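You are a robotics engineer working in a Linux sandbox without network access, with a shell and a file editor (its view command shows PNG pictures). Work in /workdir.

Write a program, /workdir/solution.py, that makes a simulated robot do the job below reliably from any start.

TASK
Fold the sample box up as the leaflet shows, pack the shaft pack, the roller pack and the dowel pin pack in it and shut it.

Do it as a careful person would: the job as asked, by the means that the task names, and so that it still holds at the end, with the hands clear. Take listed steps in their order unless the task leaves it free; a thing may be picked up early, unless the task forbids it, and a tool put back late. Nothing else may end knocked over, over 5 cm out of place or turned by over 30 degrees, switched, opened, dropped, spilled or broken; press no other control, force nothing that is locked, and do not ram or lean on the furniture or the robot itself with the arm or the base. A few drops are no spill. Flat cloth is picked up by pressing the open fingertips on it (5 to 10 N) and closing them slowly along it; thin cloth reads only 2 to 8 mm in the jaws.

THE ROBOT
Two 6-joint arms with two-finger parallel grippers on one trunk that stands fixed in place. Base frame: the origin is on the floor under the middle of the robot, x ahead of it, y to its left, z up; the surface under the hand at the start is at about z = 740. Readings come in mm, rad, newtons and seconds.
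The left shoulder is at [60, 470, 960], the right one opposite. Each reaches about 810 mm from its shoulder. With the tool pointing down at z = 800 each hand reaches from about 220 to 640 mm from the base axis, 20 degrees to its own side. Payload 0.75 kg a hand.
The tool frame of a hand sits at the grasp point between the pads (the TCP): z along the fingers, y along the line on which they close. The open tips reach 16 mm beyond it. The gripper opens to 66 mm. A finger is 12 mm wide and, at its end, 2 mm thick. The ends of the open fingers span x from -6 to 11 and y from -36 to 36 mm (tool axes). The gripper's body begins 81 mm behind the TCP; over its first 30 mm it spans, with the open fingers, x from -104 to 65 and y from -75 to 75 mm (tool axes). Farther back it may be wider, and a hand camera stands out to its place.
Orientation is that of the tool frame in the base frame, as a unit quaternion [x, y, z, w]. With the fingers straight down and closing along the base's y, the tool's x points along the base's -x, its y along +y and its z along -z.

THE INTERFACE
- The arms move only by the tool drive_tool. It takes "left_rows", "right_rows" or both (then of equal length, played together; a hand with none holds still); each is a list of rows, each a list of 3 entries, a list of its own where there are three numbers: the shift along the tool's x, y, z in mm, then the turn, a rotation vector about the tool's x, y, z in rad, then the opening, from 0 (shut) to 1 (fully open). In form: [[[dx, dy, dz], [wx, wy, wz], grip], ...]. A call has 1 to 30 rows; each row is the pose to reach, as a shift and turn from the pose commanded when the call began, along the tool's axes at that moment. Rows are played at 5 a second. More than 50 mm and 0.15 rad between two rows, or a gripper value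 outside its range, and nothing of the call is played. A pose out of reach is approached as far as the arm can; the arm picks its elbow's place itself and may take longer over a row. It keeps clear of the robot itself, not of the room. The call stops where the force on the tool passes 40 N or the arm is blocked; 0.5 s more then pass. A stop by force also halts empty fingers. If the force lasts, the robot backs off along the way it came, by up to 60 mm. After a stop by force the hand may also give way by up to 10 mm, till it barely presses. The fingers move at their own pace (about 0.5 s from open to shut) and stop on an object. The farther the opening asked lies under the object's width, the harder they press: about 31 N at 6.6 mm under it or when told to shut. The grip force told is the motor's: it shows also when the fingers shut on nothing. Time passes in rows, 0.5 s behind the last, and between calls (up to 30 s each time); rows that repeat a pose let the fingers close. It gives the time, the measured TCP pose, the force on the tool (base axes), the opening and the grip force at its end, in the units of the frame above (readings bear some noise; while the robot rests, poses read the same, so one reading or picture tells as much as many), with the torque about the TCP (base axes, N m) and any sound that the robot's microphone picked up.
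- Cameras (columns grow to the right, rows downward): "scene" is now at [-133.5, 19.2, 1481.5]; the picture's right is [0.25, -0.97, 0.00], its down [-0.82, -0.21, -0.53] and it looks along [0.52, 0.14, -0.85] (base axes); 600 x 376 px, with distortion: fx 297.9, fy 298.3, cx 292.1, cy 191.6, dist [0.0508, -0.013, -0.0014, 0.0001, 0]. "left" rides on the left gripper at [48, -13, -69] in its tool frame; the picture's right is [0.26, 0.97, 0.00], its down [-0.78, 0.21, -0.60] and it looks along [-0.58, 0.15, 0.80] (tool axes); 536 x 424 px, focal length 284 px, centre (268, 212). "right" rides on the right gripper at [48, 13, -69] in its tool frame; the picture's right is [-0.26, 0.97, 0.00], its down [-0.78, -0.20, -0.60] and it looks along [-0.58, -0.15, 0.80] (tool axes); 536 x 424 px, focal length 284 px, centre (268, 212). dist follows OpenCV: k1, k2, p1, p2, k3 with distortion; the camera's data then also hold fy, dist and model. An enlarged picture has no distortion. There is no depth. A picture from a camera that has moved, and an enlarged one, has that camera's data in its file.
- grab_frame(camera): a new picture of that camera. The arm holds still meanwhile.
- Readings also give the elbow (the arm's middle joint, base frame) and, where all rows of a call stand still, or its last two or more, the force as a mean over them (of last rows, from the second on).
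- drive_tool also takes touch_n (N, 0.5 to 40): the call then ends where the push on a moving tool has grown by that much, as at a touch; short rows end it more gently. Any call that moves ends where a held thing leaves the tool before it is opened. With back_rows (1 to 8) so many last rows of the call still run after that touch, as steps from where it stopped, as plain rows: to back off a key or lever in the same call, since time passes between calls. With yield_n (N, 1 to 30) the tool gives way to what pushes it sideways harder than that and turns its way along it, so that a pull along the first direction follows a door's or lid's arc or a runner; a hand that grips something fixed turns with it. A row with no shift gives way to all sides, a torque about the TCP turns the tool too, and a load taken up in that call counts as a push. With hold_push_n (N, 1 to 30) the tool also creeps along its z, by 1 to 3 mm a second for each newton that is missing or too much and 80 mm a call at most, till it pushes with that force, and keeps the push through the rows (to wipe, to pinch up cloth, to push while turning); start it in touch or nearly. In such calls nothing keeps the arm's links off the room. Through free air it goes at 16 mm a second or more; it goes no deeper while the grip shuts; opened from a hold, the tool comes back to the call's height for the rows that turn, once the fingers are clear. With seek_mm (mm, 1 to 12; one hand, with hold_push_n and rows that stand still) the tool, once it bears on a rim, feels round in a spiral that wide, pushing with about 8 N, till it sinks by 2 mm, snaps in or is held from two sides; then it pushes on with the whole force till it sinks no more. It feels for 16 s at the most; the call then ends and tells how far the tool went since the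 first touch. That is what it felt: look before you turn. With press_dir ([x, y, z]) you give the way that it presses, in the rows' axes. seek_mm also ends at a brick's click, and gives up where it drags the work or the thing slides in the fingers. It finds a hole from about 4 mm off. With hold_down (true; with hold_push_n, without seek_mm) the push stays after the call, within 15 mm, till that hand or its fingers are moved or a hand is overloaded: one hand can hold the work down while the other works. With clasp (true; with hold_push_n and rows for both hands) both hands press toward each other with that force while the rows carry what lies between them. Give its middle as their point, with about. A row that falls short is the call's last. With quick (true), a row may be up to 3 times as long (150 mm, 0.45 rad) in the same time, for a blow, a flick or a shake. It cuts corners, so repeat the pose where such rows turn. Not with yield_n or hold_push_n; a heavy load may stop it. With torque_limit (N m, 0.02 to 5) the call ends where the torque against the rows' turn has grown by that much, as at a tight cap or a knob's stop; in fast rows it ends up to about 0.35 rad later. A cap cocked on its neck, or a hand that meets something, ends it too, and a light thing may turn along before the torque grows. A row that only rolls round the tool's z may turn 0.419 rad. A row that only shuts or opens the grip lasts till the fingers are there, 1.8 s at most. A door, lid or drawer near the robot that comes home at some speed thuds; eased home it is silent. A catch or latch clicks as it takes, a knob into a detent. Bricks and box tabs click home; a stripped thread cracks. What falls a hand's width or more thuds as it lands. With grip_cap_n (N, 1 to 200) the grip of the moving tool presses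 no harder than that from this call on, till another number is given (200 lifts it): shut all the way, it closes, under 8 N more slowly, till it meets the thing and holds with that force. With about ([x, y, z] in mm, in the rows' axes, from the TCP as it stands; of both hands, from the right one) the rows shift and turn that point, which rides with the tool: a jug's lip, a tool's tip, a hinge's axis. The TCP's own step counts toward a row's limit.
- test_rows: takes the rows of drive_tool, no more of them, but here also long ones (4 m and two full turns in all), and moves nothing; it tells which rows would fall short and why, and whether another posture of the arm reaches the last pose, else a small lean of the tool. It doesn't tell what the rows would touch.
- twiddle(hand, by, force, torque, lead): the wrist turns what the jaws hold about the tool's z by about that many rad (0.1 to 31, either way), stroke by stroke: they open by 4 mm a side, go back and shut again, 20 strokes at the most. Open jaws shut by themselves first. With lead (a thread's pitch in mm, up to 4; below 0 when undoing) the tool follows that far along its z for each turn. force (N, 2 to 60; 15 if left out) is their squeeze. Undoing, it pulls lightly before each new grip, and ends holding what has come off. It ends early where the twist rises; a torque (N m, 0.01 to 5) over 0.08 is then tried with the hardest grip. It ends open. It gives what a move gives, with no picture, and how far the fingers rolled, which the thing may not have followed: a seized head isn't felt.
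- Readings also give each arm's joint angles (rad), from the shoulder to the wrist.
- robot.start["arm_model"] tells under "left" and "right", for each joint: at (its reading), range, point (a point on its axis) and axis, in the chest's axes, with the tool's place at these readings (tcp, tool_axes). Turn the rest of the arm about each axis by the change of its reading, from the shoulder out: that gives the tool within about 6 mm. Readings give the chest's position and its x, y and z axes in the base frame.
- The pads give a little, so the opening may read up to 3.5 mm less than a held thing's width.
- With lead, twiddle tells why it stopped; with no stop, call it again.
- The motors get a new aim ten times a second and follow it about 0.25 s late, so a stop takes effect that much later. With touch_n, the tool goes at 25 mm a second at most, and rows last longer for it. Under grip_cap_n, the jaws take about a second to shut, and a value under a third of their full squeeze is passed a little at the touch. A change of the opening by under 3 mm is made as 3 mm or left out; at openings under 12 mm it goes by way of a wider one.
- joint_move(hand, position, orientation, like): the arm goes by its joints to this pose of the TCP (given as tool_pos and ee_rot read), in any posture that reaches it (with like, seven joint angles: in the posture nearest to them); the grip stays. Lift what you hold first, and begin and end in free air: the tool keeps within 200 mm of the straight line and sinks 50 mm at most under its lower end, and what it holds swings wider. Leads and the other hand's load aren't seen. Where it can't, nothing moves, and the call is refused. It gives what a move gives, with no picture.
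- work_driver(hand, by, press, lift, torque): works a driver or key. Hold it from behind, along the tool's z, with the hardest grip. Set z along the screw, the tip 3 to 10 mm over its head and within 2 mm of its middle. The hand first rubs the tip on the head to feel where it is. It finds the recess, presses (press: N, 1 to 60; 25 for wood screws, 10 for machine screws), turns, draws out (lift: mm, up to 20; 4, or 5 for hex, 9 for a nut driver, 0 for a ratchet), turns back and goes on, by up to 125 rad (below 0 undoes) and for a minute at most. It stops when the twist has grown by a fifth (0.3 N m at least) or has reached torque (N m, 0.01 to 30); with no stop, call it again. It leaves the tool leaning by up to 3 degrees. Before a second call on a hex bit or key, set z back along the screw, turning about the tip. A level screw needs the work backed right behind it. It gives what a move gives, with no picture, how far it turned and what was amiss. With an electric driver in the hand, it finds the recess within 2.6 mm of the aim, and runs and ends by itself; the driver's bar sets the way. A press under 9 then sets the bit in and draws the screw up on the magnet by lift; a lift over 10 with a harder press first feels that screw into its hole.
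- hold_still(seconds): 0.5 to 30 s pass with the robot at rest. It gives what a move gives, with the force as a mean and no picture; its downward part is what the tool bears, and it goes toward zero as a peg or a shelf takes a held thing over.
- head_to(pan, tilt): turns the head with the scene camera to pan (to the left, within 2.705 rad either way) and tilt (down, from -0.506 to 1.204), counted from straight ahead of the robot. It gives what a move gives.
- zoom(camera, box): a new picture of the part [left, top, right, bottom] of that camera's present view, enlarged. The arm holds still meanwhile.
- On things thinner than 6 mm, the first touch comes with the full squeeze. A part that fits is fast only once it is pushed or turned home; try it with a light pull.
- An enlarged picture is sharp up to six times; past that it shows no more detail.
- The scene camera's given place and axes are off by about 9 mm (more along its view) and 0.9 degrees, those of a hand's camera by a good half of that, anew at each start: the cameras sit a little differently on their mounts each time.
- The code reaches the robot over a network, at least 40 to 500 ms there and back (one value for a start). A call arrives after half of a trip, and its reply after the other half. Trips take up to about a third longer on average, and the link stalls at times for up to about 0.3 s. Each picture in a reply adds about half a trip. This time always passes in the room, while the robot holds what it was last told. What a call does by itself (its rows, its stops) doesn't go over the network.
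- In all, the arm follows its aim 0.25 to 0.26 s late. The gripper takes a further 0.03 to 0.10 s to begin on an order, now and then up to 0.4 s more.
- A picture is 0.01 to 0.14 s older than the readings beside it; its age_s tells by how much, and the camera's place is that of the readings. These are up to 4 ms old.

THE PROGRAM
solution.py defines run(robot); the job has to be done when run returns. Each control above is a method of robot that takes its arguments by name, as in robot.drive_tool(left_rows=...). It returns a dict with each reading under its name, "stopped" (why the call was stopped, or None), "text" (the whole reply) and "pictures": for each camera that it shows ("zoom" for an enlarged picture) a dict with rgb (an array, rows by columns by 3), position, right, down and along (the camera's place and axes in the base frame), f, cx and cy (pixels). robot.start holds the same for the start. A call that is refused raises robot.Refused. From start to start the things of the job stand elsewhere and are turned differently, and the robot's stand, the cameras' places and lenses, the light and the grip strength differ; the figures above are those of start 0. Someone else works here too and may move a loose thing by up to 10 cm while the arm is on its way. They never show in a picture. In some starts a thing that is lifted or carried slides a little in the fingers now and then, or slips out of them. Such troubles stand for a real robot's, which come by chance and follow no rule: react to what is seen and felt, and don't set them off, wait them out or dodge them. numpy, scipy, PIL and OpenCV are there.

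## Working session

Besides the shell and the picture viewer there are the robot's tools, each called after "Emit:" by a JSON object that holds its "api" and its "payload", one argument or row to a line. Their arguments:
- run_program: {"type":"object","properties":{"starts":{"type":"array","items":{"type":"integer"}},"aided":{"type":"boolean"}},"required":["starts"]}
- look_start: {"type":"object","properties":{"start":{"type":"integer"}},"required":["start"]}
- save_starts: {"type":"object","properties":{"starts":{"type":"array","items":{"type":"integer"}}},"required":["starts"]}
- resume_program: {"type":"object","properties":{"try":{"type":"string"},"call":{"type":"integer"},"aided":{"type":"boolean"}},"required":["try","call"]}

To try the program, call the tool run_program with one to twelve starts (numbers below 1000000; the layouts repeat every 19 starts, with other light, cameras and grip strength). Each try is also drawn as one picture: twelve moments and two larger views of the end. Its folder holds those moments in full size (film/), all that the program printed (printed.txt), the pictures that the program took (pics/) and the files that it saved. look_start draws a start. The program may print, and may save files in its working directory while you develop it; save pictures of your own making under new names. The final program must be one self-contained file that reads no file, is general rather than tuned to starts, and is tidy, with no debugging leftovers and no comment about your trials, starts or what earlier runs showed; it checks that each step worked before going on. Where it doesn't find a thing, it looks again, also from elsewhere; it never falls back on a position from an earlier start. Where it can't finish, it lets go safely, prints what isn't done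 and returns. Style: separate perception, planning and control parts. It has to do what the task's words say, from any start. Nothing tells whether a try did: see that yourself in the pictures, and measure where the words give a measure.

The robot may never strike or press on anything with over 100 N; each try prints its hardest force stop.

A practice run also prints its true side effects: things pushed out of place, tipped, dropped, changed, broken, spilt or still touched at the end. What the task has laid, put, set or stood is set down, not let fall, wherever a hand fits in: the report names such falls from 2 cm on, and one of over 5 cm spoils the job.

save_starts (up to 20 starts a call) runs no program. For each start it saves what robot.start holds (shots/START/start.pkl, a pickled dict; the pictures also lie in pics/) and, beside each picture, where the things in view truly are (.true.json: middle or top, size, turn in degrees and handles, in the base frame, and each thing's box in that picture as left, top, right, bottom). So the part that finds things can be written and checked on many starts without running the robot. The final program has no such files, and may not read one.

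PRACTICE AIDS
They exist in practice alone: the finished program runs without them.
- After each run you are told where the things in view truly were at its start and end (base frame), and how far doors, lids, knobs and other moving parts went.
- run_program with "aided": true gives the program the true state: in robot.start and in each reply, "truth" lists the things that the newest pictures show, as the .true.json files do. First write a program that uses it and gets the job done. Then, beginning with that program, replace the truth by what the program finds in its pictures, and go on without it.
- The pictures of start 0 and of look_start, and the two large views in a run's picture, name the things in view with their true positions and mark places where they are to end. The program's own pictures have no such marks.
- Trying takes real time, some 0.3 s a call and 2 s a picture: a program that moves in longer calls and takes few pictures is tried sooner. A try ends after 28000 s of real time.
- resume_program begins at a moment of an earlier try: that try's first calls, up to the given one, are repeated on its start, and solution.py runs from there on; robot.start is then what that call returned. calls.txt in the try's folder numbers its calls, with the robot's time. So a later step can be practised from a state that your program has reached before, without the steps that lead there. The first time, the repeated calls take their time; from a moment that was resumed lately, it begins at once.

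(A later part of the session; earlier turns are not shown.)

```bash
cd /workdir && cat src/base.py src/model.py
```

```text
import itertools
import math
import re
import numpy as np
import cv2
from scipy.optimize import minimize
from scipy.spatial.transform import Rotation

TABLE = 740.0
TIP, OPEN = 16.0, 66.0
HANDS = ("left", "right")
UP = np.array([0.0, 0.0, 1.0])


def unit(v):
    v = np.asarray(v, float)
    return v / np.linalg.norm(v)


def pose(rotation=None, position=(0, 0, 0)):
    T = np.eye(4)
    if rotation is not None:
        T[:3, :3] = rotation
    T[:3, 3] = position
    return T


def inv(T):
    return pose(T[:3, :3].T, -T[:3, :3].T @ T[:3, 3])


def apply(T, points):
    return np.asarray(points, float) @ T[:3, :3].T + T[:3, 3]


def rot(vector):
    return cv2.Rodrigues(np.asarray(vector, float))[0]


def rotvec(R):
    return Rotation.from_matrix(R).as_rotvec()


def turn(axis, degrees, about=(0, 0, 0)):
    R = rot(unit(axis) * math.radians(degrees))
    about = np.asarray(about, float)
    return pose(R, about - R @ about)


def shift(*vector):
    return pose(None, np.ravel(vector))


def blend(A, B, t):
    R = A[:3, :3] @ rot(t * rotvec(A[:3, :3].T @ B[:3, :3]))
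    return pose(R, (1 - t) * A[:3, 3] + t * B[:3, 3])


def gap(A, B):
    return np.linalg.norm(A[:3, 3] - B[:3, 3]), np.linalg.norm(rotvec(A[:3, :3].T @ B[:3, :3]))


def heading(degrees):
    return np.array([math.cos(math.radians(degrees)), math.sin(math.radians(degrees)), 0.0])


def on_table(x, y, yaw):
    return pose(rot(UP * math.radians(yaw)), (x, y, TABLE))


def bearing(vector):
    return math.degrees(math.atan2(vector[1], vector[0]))


def yaw_of(T):
    return bearing(T[:, 0])


def aim(azimuth, tilt, roll=0.0):
    """Tool axes: fingers lean by tilt from straight down toward azimuth; roll 0 has the camera underneath."""
    d = heading(azimuth)
    s, c = math.sin(math.radians(tilt)), math.cos(math.radians(tilt))
    z, x = d * s - UP * c, -d * c - UP * s
    return np.column_stack([x, np.cross(z, x), z]) @ rot([0, 0, math.radians(roll)])


def tool_at(point, R, tool_point=(0, 0, TIP)):
    return pose(R, np.asarray(point, float) - R @ np.asarray(tool_point, float))


SHOULDER = {"left": np.array([60.0, 470.0, 960.0]), "right": np.array([60.0, -470.0, 960.0])}
UPPER, FORE, WRIST, CRANK = 305.94, 300.0, 199.8, math.atan2(60, 300)
LIMITS = np.array([[-3.054, 3.054], [-1.815, 1.2217], [0.035, 3.106], [-3.054, 3.054], [-1.832, 2.199], [-3.054, 3.054]])
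SIDE = {"left": -1.0, "right": 1.0}
X_AXIS, Y_AXIS = np.array([1.0, 0.0, 0.0]), np.array([0.0, 1.0, 0.0])


def joints_for(hand, T):
    """Elbow-up joint angles for a tool pose, or None where the wrist is out of reach."""
    w = T[:3, 3] - WRIST * T[:3, 2] - SHOULDER[hand]
    r, d = math.hypot(w[0], w[1]), np.linalg.norm(w)
    if not 80 < d < UPPER + FORE - 0.5:
        return None
    waist = math.atan2(w[1], w[0])
    upper = math.atan2(r, w[2]) - math.acos((UPPER ** 2 + d * d - FORE ** 2) / (2 * UPPER * d))
    fore = math.atan2(r, w[2]) + math.acos((FORE ** 2 + d * d - UPPER ** 2) / (2 * FORE * d))
    M = (rot(UP * waist) @ rot(Y_AXIS * fore)).T @ T[:3, :3]
    pitch = math.acos(np.clip(M[2, 2], -1, 1))
    roll, twist = math.atan2(M[1, 2], M[0, 2]), math.atan2(M[2, 1], -M[2, 0])
    if abs(roll) > math.pi / 2 + 0.6:
        roll, pitch, twist = roll - math.copysign(math.pi, roll), -pitch, twist - math.copysign(math.pi, twist)
    s = SIDE[hand]
    return np.array([s * waist, upper - CRANK, fore - upper + CRANK, s * roll, pitch, s * twist])


def forward(hand, q):
    """The tool's pose, and a point and an axis for each joint."""
    s = SIDE[hand]
    R, p, points, axes = np.eye(3), SHOULDER[hand], [], []
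    links = ((0, 0, 0), (59.5, 0, 300.0), (0, 0, FORE), (0, 0, 0), (0, 0, 0), (0, 0, WRIST))
    for angle, axis, link in zip(q, (UP * s, Y_AXIS, Y_AXIS, UP * s, Y_AXIS, UP * s), links):
        points.append(p)
        axes.append(R @ axis)
        R = R @ rot(axis * angle)
        p = p + R @ link
    return pose(R, p), np.array(points), np.array(axes)


def levers(hand, q, tool_point):
    """Joint torques (N m) per newton along x, y and z at a point of the tool."""
    T, points, axes = forward(hand, q)
    return np.cross(axes, apply(T, tool_point) - points) / 1000


def margin(hand, T):
    """Smallest distance of any joint from its end (rad); negative where the pose can't be had."""
    q = joints_for(hand, T)
    if q is None:
        return -1.0
    return float(min((q - LIMITS[:, 0]).min(), (LIMITS[:, 1] - q).min(), q[2] - CRANK - 0.15))


def finger_corners(side, opening):
    rings = ((16, -5, 7, 0, 2), (-39, -23, 25, 4, 27), (-56, -30, 31, 6, 30), (-81, -24, 24, 6, 30))
    return np.array([(x, side * (opening / 2 + y), z) for z, x0, x1, y0, y1 in rings for x in (x0, x1) for y in (y0, y1)], float)


def cuboid(x0, x1, y0, y1, z0, z1):
    return np.array([(x, y, z) for x in (x0, x1) for y in (y0, y1) for z in (z0, z1)], float)


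HAND_BODY = [cuboid(-22, 22, -80, 80, -111, -81), cuboid(-30, 30, -28, 28, -215, -111), cuboid(-108, -25, -24, 24, -152, -92),
             cuboid(30, 66, -28, 28, -95, -55)]
TRUNK_PLATE = cuboid(-60, 142, -600, 600, 890, 915)


CARD = 3.0
HALF_U, HALF_V, WALL = 96.5, 81.5, 53.0


class Panel:
    """A flat piece of the blank: outline (u, v) with a flag for each cut edge, and its crease."""

    def __init__(self, parent, crease, axis, outline, cut, mirror=(1, 1)):
        m = np.array(mirror, float)
        self.parent, self.outline, self.cut = parent, np.array(outline, float) * m, cut
        self.crease = np.append(np.array(crease, float) * m, CARD / 2)
        self.axis = np.append(np.array(axis, float) * m[::-1], 0.0)
        edges = np.roll(self.outline, -1, 0) - self.outline
        normals = np.column_stack([edges[:, 1], -edges[:, 0]]) / np.linalg.norm(edges, axis=1)[:, None]
        self.normals = normals * np.sign(normals[0] @ (self.outline[0] - self.outline.mean(0)))
        self.offsets = (self.normals * self.outline).sum(1)
        self.corners = np.array([(u, v, z) for z in (0, CARD) for u, v in self.outline])


def strip(u0, u1, v0, v1):
    return [(-u0, v0), (u0, v0), (u1, v1), (-u1, v1)]


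def make_panels():
    """The box frame has u toward the right side and v toward the lid. Tray and back wall turn about their common crease."""
    panels = {
        "base": Panel(None, (0, 81.5), (-1, 0), strip(96.5, 96.5, -81.5, 81.5), "...."),
        "front": Panel("base", (0, -81.5), (-1, 0), strip(98, 98, -81.5, -134.5), ".c.c"),
        "top": Panel("front", (0, -134.5), (-1, 0), strip(93.5, 93.5, -134.5, -141.5), ".c.c"),
        "inner": Panel("top", (0, -141.5), (-1, 0), [(-93.4, -141.5), (93.4, -141.5), (91, -192), (71, -192), (35, -192),
                                                    (-35, -192), (-71, -192), (-91, -192)], ".cc.c.cc"),
        "back": Panel(None, (0, 81.5), (1, 0), strip(96.5, 96.5, 81.5, 134.5), ".c.c"),
        "lid": Panel("back", (0, 134.5), (1, 0), strip(92.3, 92.3, 134.5, 287.5), "...."),
        "flap": Panel("lid", (0, 287.5), (1, 0), strip(87, 75.5, 287.5, 332.5), ".ccc"),
    }
    ear = [(99.7, 78.5), (147.6, 78.5), (147.6, 119), (138, 138.2), (99.7, 138.2)]
    wing = [(92.3, 141.7), (100.7, 143), (109, 148.2), (119.2, 158.6), (137, 190.5), (137, 263.6), (92.3, 280.8)]
    for tag, s in (("R", 1), ("L", -1)):
        panels["side" + tag] = Panel("base", (96.5, 0), (0, -1), [(96.5, -78.5), (149.5, -78.5), (149.5, 78.5), (96.5, 78.5)], ".c..", (s, 1))
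        panels["earB" + tag] = Panel("side" + tag, (0, 78.5), (1, 0), ear, ".cccc", (s, 1))
        panels["earF" + tag] = Panel("side" + tag, (0, 78.5), (1, 0), ear, ".cccc", (s, -1))
        panels["wing" + tag] = Panel("lid", (92.3, 0), (0, -1), wing, "cccccc.", (s, 1))
        panels["tab" + tag] = Panel("inner", (0, -192), (-1, 0), [(35.6, -192), (70.6, -192), (69, -195), (37.2, -195)], "..c.", (s, 1))
    return panels


PANELS = make_panels()
CREASES = [name for name in PANELS if not name.startswith("tab")]
EARS = [name for name in PANELS if name.startswith("ear")]
SLOTS = [((s * 34.8, v), (s * 71.5, v), (0, n)) for s in (1, -1) for v, n in ((-72.5, -1), (-77.0, 1))] + \
        [((s * u, -73.7), (s * u, -75.8), (s * n, 0)) for s in (1, -1) for u, n in ((34.8, 1), (71.5, -1))]


def fold(angles):
    """Pose of every panel in the box frame for the given crease angles (degrees, 0 is flat)."""
    frames = {}
    for name, p in PANELS.items():
        T = np.eye(4) if p.parent is None else frames[p.parent]
        frames[name] = T @ turn(p.axis, angles[name], p.crease) if angles.get(name) else T
    return frames


def rim_samples(spacing=5.0):
    """Points along the cut edges: panel names, places (u, v), directions along the edge and outward normals."""
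    names, rows = [], []
    lines = [("base", np.array(a), np.array(b), np.array(n, float)) for a, b, n in SLOTS]
    for name, p in PANELS.items():
        lines += [(name, p.outline[i], p.outline[(i + 1) % len(p.outline)], p.normals[i]) for i, c in enumerate(p.cut) if c == "c"]
    for name, a, b, normal in lines:
        count = max(1, round(np.linalg.norm(b - a) / spacing))
        for t in (np.arange(count) + 0.5) / count:
            names.append(name)
            rows.append([a + t * (b - a), unit(b - a), normal])
    rows = np.pad(np.array(rows), ((0, 0), (0, 0), (0, 1)))
    return np.array(names), rows[:, 0], rows[:, 1], rows[:, 2]


RIM_PANEL, RIM_POINT, RIM_ALONG, RIM_OUT = rim_samples()
RIM_INDEX = np.array([list(PANELS).index(n) for n in RIM_PANEL])


def hidden_by_card(eye, points, owners, frames):
    hidden = np.zeros(len(points), bool)
    for name, p in PANELS.items():
        back = inv(frames[name])
        e, q = apply(back, eye), apply(back, points)
        for level in (0.2, CARD - 0.2):
            t = (level - e[2]) / np.where(np.abs(q[:, 2] - e[2]) < 1e-6, 1e-6, q[:, 2] - e[2])
            hit = e[:2] + t[:, None] * (q[:, :2] - e[:2])
            inside = (hit @ p.normals.T < p.offsets + 0.3).all(1)
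            hidden |= inside & (t > 0) & (t < 0.998) & (owners != name)
    return hidden


def card_distance(points, angles):
    """Distance of the nearest of these points (box frame) from the card."""
    least = np.inf
    for name, frame in fold(angles).items():
        p, q = PANELS[name], apply(inv(frame), points)
        beside, above = (q[:, :2] @ p.normals.T - p.offsets).max(1), np.abs(q[:, 2] - CARD / 2) - CARD / 2
        least = min(least, np.hypot(np.maximum(beside, 0), np.maximum(above, 0)).min())
    return least
```

```bash
cd /workdir && cat src/vision.py src/survey.py
```

```text
class Camera:
    """A picture with its lens and its pose (camera frame: x right, y down, z along the view)."""

    def __init__(self, picture):
        self.rgb, self.hand, self.q = picture["rgb"], None, None
        axes = np.column_stack([picture["right"], picture["down"], picture["along"]])
        self.T = pose(Rotation.from_matrix(axes).as_matrix(), picture["position"])
        self.f = np.array([picture["f"], picture.get("fy", picture["f"])])
        self.c = np.array([picture["cx"], picture["cy"]])
        self.dist = picture.get("dist")
        self.size = np.array(self.rgb.shape[1::-1])
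        self.smooth = cv2.GaussianBlur(self.rgb.astype(np.float32), (0, 0), 0.7)
        self.brown = self.smooth[..., 0] - self.smooth[..., 2]
        self.blocked = np.zeros(self.rgb.shape[:2], np.uint8)

    def pixels(self, q):
        """Pixels of points given in the camera frame."""
        n = q[..., :2] / np.maximum(q[..., 2:], 1.0)
        if self.dist is not None:
            k1, k2, p1, p2, k3 = self.dist
            x, y = n[..., 0], n[..., 1]
            r2 = np.minimum(x * x + y * y, 2.5)
            g = 1 + k1 * r2 + k2 * r2 ** 2 + k3 * r2 ** 3
            n = np.stack([x * g + 2 * p1 * x * y + p2 * (r2 + 2 * x * x), y * g + p1 * (r2 + 2 * y * y) + 2 * p2 * x * y], -1)
        return n * self.f + self.c - 0.5

    def project(self, points, T=None):
        return self.pixels(apply(inv(self.T if T is None else T), points))

    def on_level(self, px, T, z):
        """The points at height z that these pixels show."""
        K = np.array([[self.f[0], 0, self.c[0] - 0.5], [0, self.f[1], self.c[1] - 0.5], [0, 0, 1]])
        n = cv2.undistortPoints(np.asarray(px, float)[:, None], K, None if self.dist is None else np.array(self.dist, float))[:, 0]
        rays = np.pad(n, ((0, 0), (0, 1)), constant_values=1) @ T[:3, :3].T
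        return T[:3, 3] + rays * (z - T[2, 3]) / np.minimum(rays[:, 2:], -0.05)

    def balanced(self):
        """The picture without its colour cast."""
        few = self.smooth[::4, ::4]
        grey = few[(few.min(-1) > 0.8 * few.max(-1)) & (few.max(-1) > 45)]
        return self.smooth / np.median(grey / grey.mean(1, keepdims=True), 0) if len(grey) > 300 else self.smooth

    def outline(self, q):
        """The outline in the picture of a convex body, its corners given in the camera frame."""
        near = 8.0
        front, rear = q[q[:, 2] >= near], q[q[:, 2] < near]
        if not len(front):
            return np.full((3, 1, 2), -100, np.int32)
        cuts = [a + (b - a) * (a[2] - near) / (a[2] - b[2]) for a in front for b in rear]
        return cv2.convexHull(np.clip(np.round(self.pixels(np.vstack([front] + cuts))), -2e4, 2e4).astype(np.int32))

    def block(self, q, grow):
        """Marks a convex body as hiding what lies behind it."""
        hull = self.outline(q)
        cv2.fillConvexPoly(self.blocked, hull, 1)
        cv2.polylines(self.blocked, [hull], True, 1, 2 * int(grow) + 1)

    def open_at(self, px):
        """Which of these pixels lie in the picture with nothing in the way."""
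        return (px > 3).all(-1) & (px < self.size - 4).all(-1) & (sample(self.blocked, np.atleast_2d(px)[None])[0] == 0)


def sample(image, px):
    px = np.asarray(px, np.float32)
    return cv2.remap(image, px[..., 0], px[..., 1], cv2.INTER_LINEAR, borderMode=cv2.BORDER_REPLICATE)


def delta(x):
    return pose(rot(x[3:6]), x[:3])


def edge_strength(brown, px, normal, reach, width):
    """How much the card's colour ends at each offset along the normals: rows of values from 0 to 1."""
    offsets = np.arange(-reach - width, reach + width + 0.01, 0.5)
    along = normal[:, ::-1] * [1, -1]
    spots = px[:, None] + offsets[None, :, None] * normal[:, None]
    profile = sum(sample(brown, spots + k * along[:, None]) for k in (-1.5, 0, 1.5)) / 3
    n = int(2 * width)
    total = np.cumsum(np.pad(profile, ((0, 0), (1, 0))), 1)
    means = (total[:, n:] - total[:, :-n]) / n
    inside, outside = means[:, :-n - 1], means[:, n + 1:]
    return offsets[n:-n], np.clip((inside - outside) / (np.abs(inside) + 14), 0, 1) * np.clip(inside / 18, 0, 1)


def card_colour(rgb):
    """1 where a pixel has the card's colour, -1 where it is grey."""
    return np.clip(((rgb[..., 0] - rgb[..., 2]) / (rgb.max(-1) + 8) - 0.2) * 10, -1, 1)


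def silhouette(cam, T, frames):
    """The pixels that the card covers, seen by the camera at T in the box frame."""
    mask, to_camera = np.zeros_like(cam.blocked), inv(T)
    for name, frame in frames.items():
        cv2.fillConvexPoly(mask, cam.outline(apply(to_camera @ frame, PANELS[name].corners)), 1)
    return mask


def rim_contrast(cam, T, frames, panel):
    """Mean contrast across a panel's cut edges, where the camera would see them. It shows card against card as well."""
    own = RIM_PANEL == panel
    points = apply(frames[panel], RIM_POINT[own] + UP * CARD / 2)
    px = cam.project(points, T)
    along = cam.project(points + RIM_ALONG[own] @ frames[panel][:3, :3].T, T) - px
    length = np.linalg.norm(along, axis=1, keepdims=True) + 1e-9
    scale = cam.f[0] / np.maximum(apply(inv(T), points)[:, 2:], 25)
    across = along[:, ::-1] * [1, -1] / length * scale
    profile = sample(cam.smooth[..., 0], px[:, None] + np.linspace(-3, 3, 13)[:, None] * across[:, None]) + 12
    weight = (length / scale)[:, 0] * cam.open_at(px) * ~hidden_by_card(T[:3, 3], points, RIM_PANEL[own], frames)
    return float(np.minimum(1 - profile.min(1) / profile.max(1), 0.35) @ weight / (weight.sum() + 2))


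def visible_rim(cam, T, frames):
    """The rim samples that the camera (at T in the box frame) sees against the table: their indices and places on the flat blank."""
    F = np.array(list(frames.values()))[RIM_INDEX]
    eye = T[:3, 3]
    middle = np.einsum("nij,nj->ni", F[:, :3, :3], RIM_POINT + [0, 0, CARD / 2]) + F[:, :3, 3]
    view = eye - middle
    facing = (view * F[:, :3, 2]).sum(1) / np.linalg.norm(view, axis=1)
    flat = RIM_POINT + np.outer(facing > 0, [0, 0, CARD])
    points = np.einsum("nij,nj->ni", F[:, :3, :3], flat) + F[:, :3, 3]
    q = apply(inv(T), points)
    beyond = cam.project(points + 4 * np.einsum("nij,nj->ni", F[:, :3, :3], RIM_OUT), T)
    bare = (sample(silhouette(cam, T, frames), beyond[None])[0] == 0) | (RIM_PANEL == "base")
    index = np.flatnonzero((np.abs(facing) > 0.12) & (q[:, 2] > 25) & cam.open_at(cam.pixels(q)) & bare)
    index = index[~hidden_by_card(eye, points[index], RIM_PANEL[index], frames)]
    return index, flat[index]


def rim_pixels(cam, T, frames, index, flat):
    F = np.array(list(frames.values()))[RIM_INDEX[index]]
    return cam.project(np.einsum("nij,nj->ni", F[:, :3, :3], flat) + F[:, :3, 3], T)


def fit_rim(cam, state, root, scales=(5, 3, 2, 1.3, 1.0, 1.0)):
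    """Fits y (prior: zero, covariance root @ root.T) so that the model's rim meets the card's edges in the picture.

    state(y) gives the camera's pose in the box frame and the crease angles."""
    size = len(root)
    unit_steps = np.linalg.norm(root, axis=1) * 0.01
    z = np.zeros(size)
    for scale in (None,) + tuple(scales):
        y = root @ z
        T, angles = state(y)
        frames = fold(angles)
        index, flat = visible_rim(cam, T, frames)
        if len(index) < 8:
            return None
        px = rim_pixels(cam, T, frames, index, flat)
        along = rim_pixels(cam, T, frames, index, flat + RIM_ALONG[index]) - px
        out = rim_pixels(cam, T, frames, index, flat + RIM_OUT[index]) - px
        length = np.linalg.norm(along, axis=1, keepdims=True) + 1e-9
        normal = along[:, ::-1] * [1, -1] / length
        normal *= np.sign((normal * out).sum(1, keepdims=True))
        share = np.minimum(length[:, 0] * 1.25, 1.0)
        columns = []
        for k, h in enumerate(unit_steps):
            moved, bent = state(y + np.eye(size)[k] * h)
            nudged = rim_pixels(cam, moved, frames if bent == angles else fold(bent), index, flat)
            columns.append(((nudged - px) * normal).sum(1) / h)
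        J = np.column_stack(columns) @ root
        if scale is None:
            reach = int(np.clip(2.5 * np.percentile(np.linalg.norm(J, axis=1), 90), 12, 80))
            z = search_rim(J, share, *edge_strength(cam.brown, px, normal, reach, 2.5))
            continue
        offsets, strength = edge_strength(cam.brown, px, normal, math.ceil(3 * scale), 1.5 if scale < 3 else 2.5)
        step = np.zeros(size)
        for _ in range(5):
            p = strength ** 3 * np.exp(-0.5 * ((offsets - (J @ step)[:, None]) / scale) ** 2)
            mass = p.sum(1)
            target = (p * offsets).sum(1) / (mass + 1e-9)
            hit = share * mass / (mass + 0.02)
            H = J.T @ (J * hit[:, None]) / (2 * scale ** 2) + np.eye(size)
            step = np.linalg.solve(H, J.T @ (hit * target) / (2 * scale ** 2) - z)
        z = z + step
    return dict(y=root @ z, cov=root @ np.linalg.inv(H) @ root.T, surprise=float(z @ z), score=hit.sum() / share.sum(), count=hit.sum())


def search_rim(J, share, offsets, strength):
    """Evolves random guesses (in units of the prior's spread) toward the best overall match."""
    size, rng = J.shape[1], np.random.default_rng(0)
    guesses = np.vstack([np.zeros(size), rng.normal(size=(1500, size))])
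    rows = np.arange(len(J))
    for blur in (12, 8, 5, 3, 2):
        kernel = np.exp(-0.5 * (np.arange(-4 * blur, 4 * blur + 1) / (2.0 * blur)) ** 2)
        wide = np.pad(strength, ((0, 0), (4 * blur, 4 * blur)))
        field = np.max([wide[:, k:k + len(offsets)] * w for k, w in list(enumerate(kernel))[::max(1, blur // 3)]], 0)
        field[:, [0, -1]] = 0
        columns = np.clip(np.round((guesses @ J.T - offsets[0]) * 2).astype(int), 0, len(offsets) - 1)
        merit = np.minimum(field, 0.5)[rows, columns] @ share - 0.25 * (guesses ** 2).sum(1)
        best = guesses[np.argsort(-merit)[:40]]
        width = np.linalg.cholesky(np.linalg.inv(J.T @ J / len(J) / (0.7 * blur) ** 2 * size / 2 + 4 * np.eye(size)))
        guesses = np.vstack([best, best[rng.integers(0, 40, 900) * rng.integers(0, 41, 900) // 40] + rng.normal(size=(900, size)) @ width.T])
    return best[0]


class World:
    """One Kalman filter over the box's pose, its creases, the arms' joint offsets and the cameras' mounts."""

    BOX, SCENE = slice(0, 6), slice(6, 12)
    ARM = {"left": slice(12, 25), "right": slice(25, 38)}
    FOLDS = slice(38, 38 + len(CREASES))

    def __init__(self):
        arm = [0.012, 0.012, 0.012, 0.035, 0.035, 0.045] + [4.0] * 3 + [0.007] * 3 + [0.004]
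        spread = [300, 300, 0.1, 2e-4, 2e-4, 1.0] + [7, 7, 10, 0.012, 0.012, 0.012] + arm + arm + [0.05] * len(CREASES)
        self.x = np.zeros(len(spread))
        self.P = np.diag(np.square(spread))
        self.x[2] = TABLE
        self.packs, self.leaflet, self.table_end = {}, None, None

    def box(self, x=None):
        x = self.x if x is None else x
        return pose(rot(UP * x[5]) @ rot([x[3], x[4], 0]), x[:3])

    def angles(self, x=None):
        return dict(zip(CREASES, (self.x if x is None else x)[self.FOLDS].tolist()))

    def at(self, u, v, z=0.0):
        return apply(self.box(), (u, v, z))

    def floor(self, x, y):
        """Height of what lies flat at a place: the card, or else the table."""
        spot = apply(inv(self.box()), [(x, y, TABLE + CARD / 2)])
        return TABLE + CARD * (card_distance(spot, self.angles()) < 1)

    def angle(self, crease):
        return self.angles()[crease]

    def sigma(self, crease):
        k = self.FOLDS.start + CREASES.index(crease)
        return math.sqrt(self.P[k, k])

    def reset(self, k, value, spread):
        self.x[k] = value
        self.P[k, :] = self.P[:, k] = 0
        self.P[k, k] = spread ** 2

    def expect(self, **creases):
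        """Sets what is believed of creases that were moved: name=(degrees, spread)."""
        for name, (value, spread) in creases.items():
            self.reset(self.FOLDS.start + CREASES.index(name), value, spread)

    def place(self, T, mm, degrees):
        """Sets what is believed of the box's pose after it may have moved."""
        for k, value, spread in ((0, T[0, 3], mm), (1, T[1, 3], mm), (5, math.atan2(T[1, 0], T[0, 0]), math.radians(degrees))):
            self.reset(k, value, spread)

    def nudge(self, mm=2.0, degrees=1.0):
        self.place(self.box(), mm, degrees)

    def joint_error(self, hand, q, x=None):
        """What has to be added to the joint readings to get the true angles."""
        p = (self.x if x is None else x)[self.ARM[hand]]
        error = p[:6].copy()
        error[1] += p[12] * (0.75 * math.sin(q[1] + CRANK) + 0.35 * math.sin(q[1] + q[2]) - 0.85)
        return error

    def tool(self, hand, q, read, x=None):
        """True tool pose from the joint angles and the tool pose that were read."""
        return forward(hand, q + self.joint_error(hand, q, x))[0] @ inv(forward(hand, q)[0]) @ read

    def camera(self, cam, x=None):
        x = self.x if x is None else x
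        if cam.hand is None:
            return cam.T @ delta(x[self.SCENE])
        return self.tool(cam.hand, cam.q, cam.T, x) @ delta(x[self.ARM[cam.hand]][6:12])

    def likeliest(self, cam, crease, candidates, by_outline=False):
        """The candidate angle at which a panel's edges show best, or at which the whole box covers the card's colour best."""
        T, angles = inv(self.box()) @ self.camera(cam), self.angles()
        shapes = [fold({**angles, crease: a}) for a in candidates]
        if by_outline:
            card = card_colour(cam.balanced()) * (cam.blocked == 0)
            scores = [card[silhouette(cam, T, frames) > 0].sum() for frames in shapes]
        else:
            scores = [rim_contrast(cam, T, frames, crease) for frames in shapes]
        return float(candidates[int(np.argmax(scores))])

    def see_box(self, cam):
        """Fits the box in a picture and takes the result in, if enough of the rim was found."""
        T0, angles = inv(self.box()) @ self.camera(cam), self.x[self.FOLDS].copy()
        free = np.flatnonzero(np.diag(self.P)[self.FOLDS] > 0.01)

        def observed(x):
            D = inv(T0) @ inv(self.box(x)) @ self.camera(cam, x)
            return np.r_[D[:3, 3], rotvec(D[:3, :3]), (x[self.FOLDS] - angles)[free]]

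        def state(y):
            bent = angles.copy()
            bent[free] += y[6:]
            return T0 @ delta(y), dict(zip(CREASES, bent.tolist()))

        H = self.jacobian(observed)
        noise = [0.5] * 3 + [0.0015] * 3 if cam.hand else [0.3] * 3 + [0.0004] * 3
        S = H @ self.P @ H.T + np.diag(np.square(noise + [0.3] * len(free)))
        fit = fit_rim(cam, state, np.linalg.cholesky(S))
        if fit is None or fit["score"] < 0.5 or fit["count"] < 12:
            return None
        K = self.P @ H.T @ np.linalg.inv(S)
        self.x = self.x + K @ fit["y"]
        self.P = self.P - K @ (S - fit["cov"]) @ K.T
        self.P = (self.P + self.P.T) / 2
        return fit

    def jacobian(self, function):
        base = function(self.x)
        return np.column_stack([(function(self.x + step) - base) / 1e-4 for step in np.eye(len(self.x)) * 1e-4])


class TopView:
    """A picture laid onto the table: rows run along x, columns along y."""

    PITCH, ORIGIN = 4.0, np.array([120.0, -640.0])

    def __init__(self, cam, T):
        self.eye = T[:3, 3]
        x, y = np.meshgrid(np.arange(self.ORIGIN[0], 880, self.PITCH), np.arange(self.ORIGIN[1], 800, self.PITCH), indexing="ij")
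        px = cam.project(np.stack([x, y, np.full_like(x, TABLE)], -1), T)
        self.x, self.y = x, y
        self.seen = (px > 0).all(-1) & (px < cam.size - 1).all(-1) & (sample(cam.blocked, px) == 0)
        self.rgb = sample(cam.balanced(), px)
        self.value = self.rgb.max(-1)
        self.grey = self.rgb.min(-1) > 0.8 * self.value
        self.table_value = np.median(self.value[self.seen & self.grey & (x < 600) & (np.abs(y) < 400)])

    def shadow(self, points):
        """Where points hide the table from the camera."""
        return (self.eye + (points - self.eye) * (TABLE - self.eye[2]) / (points[:, 2:] - self.eye[2]))[:, :2]

    def find_box(self, angles, near, yaws):
        """Slides the outline of the box, folded as given, over the card-coloured area. Gives its pose and a score up to 1."""
        card = card_colour(self.rgb) * self.seen
        frames, half, best = fold(angles), 96, (None, -1.0)
        for yaw in yaws:
            shape = np.zeros((2 * half + 1, 2 * half + 1), np.uint8)
            for name, panel in PANELS.items():
                spots = self.shadow(apply(on_table(*near, yaw) @ frames[name], panel.corners)) - near
                cv2.fillConvexPoly(shape, cv2.convexHull(np.round(spots[:, ::-1] / self.PITCH + half).astype(np.int32)), 1)
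            ring = cv2.dilate(shape, np.ones((13, 13))) - shape
            score = cv2.filter2D(card.astype(np.float32), -1, shape / shape.sum() - ring / ring.sum(), borderType=cv2.BORDER_CONSTANT) / 2
            k = np.unravel_index(score.argmax(), score.shape)
            if score[k] > best[1]:
                best = on_table(self.x[k], self.y[k], yaw), float(score[k])
        return best

    def find_leaflet(self):
        """The ends of the foot of the big white sheet that stands behind the work, or None."""
        white = (self.seen & self.grey & (self.value > 1.45 * self.table_value)).astype(np.uint8)
        white = cv2.morphologyEx(cv2.morphologyEx(white, cv2.MORPH_CLOSE, np.ones((3, 3))), cv2.MORPH_OPEN, np.ones((3, 3)))
        count, labels, stats, _ = cv2.connectedComponentsWithStats(white)
        big = [k for k in range(1, count) if stats[k, cv2.CC_STAT_WIDTH] * self.PITCH > 250]
        if not big:
            return None
        sheet = labels == max(big, key=lambda k: stats[k, cv2.CC_STAT_AREA])
        hull = cv2.convexHull(np.column_stack([self.x[sheet], self.y[sheet]]).astype(np.float32))
        hull = cv2.approxPolyDP(hull, 7, True)[:, 0].astype(float)
        edges = zip(hull, np.roll(hull, -1, 0))
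        return np.array(max(edges, key=lambda e: (e[0][1] - e[1][1]) ** 3 / np.sum((e[0] - e[1]) ** 2)))

    def find_table_end(self):
        """The y at which the table ends on the right."""
        band = (self.x[:, 0] > 280) & (self.x[:, 0] < 700)
        plain = (self.grey & (self.value > 0.62 * self.table_value))[band].sum(0) / np.maximum(self.seen[band].sum(0), 1)
        y = self.y[0]
        off = (y < -200) & (plain < 0.35)
        return float(y[off].max()) if off.any() else float(y[0])


PACKS = {"shaft pack": (164.0, 24.0, 24.0), "roller pack": (86.0, 30.0, 28.0), "dowel pin pack": (70.0, 44.0, 20.0)}


def pack_colour(name, rgb):
    """Which pixels have this pack's colour: the shaft's is blue, the rollers' yellow and the dowel pins' green."""
    r, g, b = np.moveaxis(rgb, -1, 0)
    if name == "shaft pack":
        return b - np.maximum(r, g) > 0.18 * b + 3
    if name == "roller pack":
        return (g - b > 0.36 * r + 3) & (r > g)
    return g - np.maximum(r, b) > 0.08 * g + 2


class Pack:
    """A pack as it lies: the pose of the middle of its underside (x along its length), and its length, width and height."""

    def __init__(self, pose, size, match=1.0, seen=1.0):
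        self.pose, self.size, self.match, self.seen = pose, np.array(size), match, seen

    def corners(self):
        length, width, height = self.size
        return apply(self.pose, cuboid(-length / 2, length / 2, -width / 2, width / 2, 0, height))

    def distance(self, points):
        q = np.abs(apply(inv(self.pose), points) - UP * self.size[2] / 2) - self.size / 2
        return np.linalg.norm(np.maximum(q, 0), axis=-1) + np.minimum(q.max(-1), 0)


def find_pack(cam, T, name, floor):
    """Fits the pack's outline to the patches of its colour. floor(x, y) gives the height of what it would lie on."""
    length, width, height = PACKS[name]
    colour = (pack_colour(name, cam.balanced()) & (cam.blocked == 0)).astype(np.uint8)
    colour = cv2.morphologyEx(colour, cv2.MORPH_OPEN, np.ones((2, 2)))
    count, labels = cv2.connectedComponents(cv2.dilate(colour, np.ones((9, 9))))
    found = []
    for k in 1 + np.argsort(-np.bincount((labels * colour).ravel(), minlength=count)[1:])[:4]:
        hull = cv2.convexHull(np.argwhere((labels == k) & (colour > 0))[:, ::-1].astype(np.int32))
        spots = cam.on_level(hull[:, 0], T, TABLE + height / 2)
        centre, sides, angle = cv2.minAreaRect(spots[:, :2].astype(np.float32))
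        if not (150 < centre[0] < 800 and abs(centre[1]) < 700 and 0.4 * length < max(sides) < length + 70):
            continue
        patch = cv2.fillConvexPoly(np.zeros_like(colour), hull, 1)
        start = (*centre, angle + 90 * (sides[1] > sides[0]))
        for size, favour in (((length, width, height), 0.06), ((length, height, width), 0.0))[:1 + (width != height)]:
            pack = fit_pack(cam, T, patch, size, start, floor(*centre))
            found.append((pack.match * min(pack.seen + 0.3, 1) + favour, pack))
    best = max(found, key=lambda f: f[0], default=(0, None))[1]
    return best if best and best.match > 0.6 else None


def fit_pack(cam, T, patch, size, start, level):
    x, y, w, h = cv2.boundingRect(patch)
    rim = max(w, h) // 2 + 10
    window = np.s_[y:y + h + 2 * rim, x:x + w + 2 * rim]
    weight = np.pad((2.0 * patch - 1) * (cam.blocked == 0), rim)[window].astype(np.float32)

    def lying(p):
        return Pack(pose(rot(UP * math.radians(p[2])), (p[0], p[1], level)), size)

    def outline(p):
        px = np.clip(cam.project(lying(p).corners(), T) - (x - rim, y - rim), -3000, 3000)
        return cv2.fillConvexPoly(np.zeros(weight.shape, np.uint8), cv2.convexHull((px * 16).astype(np.int32)), 255, cv2.LINE_AA, 4)

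    def cost(p):
        return -float(outline(p).ravel() @ weight.ravel())

    tries = [minimize(cost, p, method="Nelder-Mead", options=dict(initial_simplex=np.vstack([p, p + np.diag([6.0, 6.0, 10.0])]), xatol=0.2, fatol=1e9))
             for p in (np.add(start, (0, 0, a)) for a in (0, -25, 25))]
    best = min(tries, key=lambda t: t.fun).x
    pack, inside = lying(best), outline(best) > 127
    pack.match = (inside & (weight > 0)).sum() / ((inside & (weight < 0)) | (weight > 0)).sum()
    pack.seen = (inside & (weight != 0)).sum() / max(inside.sum(), 1)
    return pack
```

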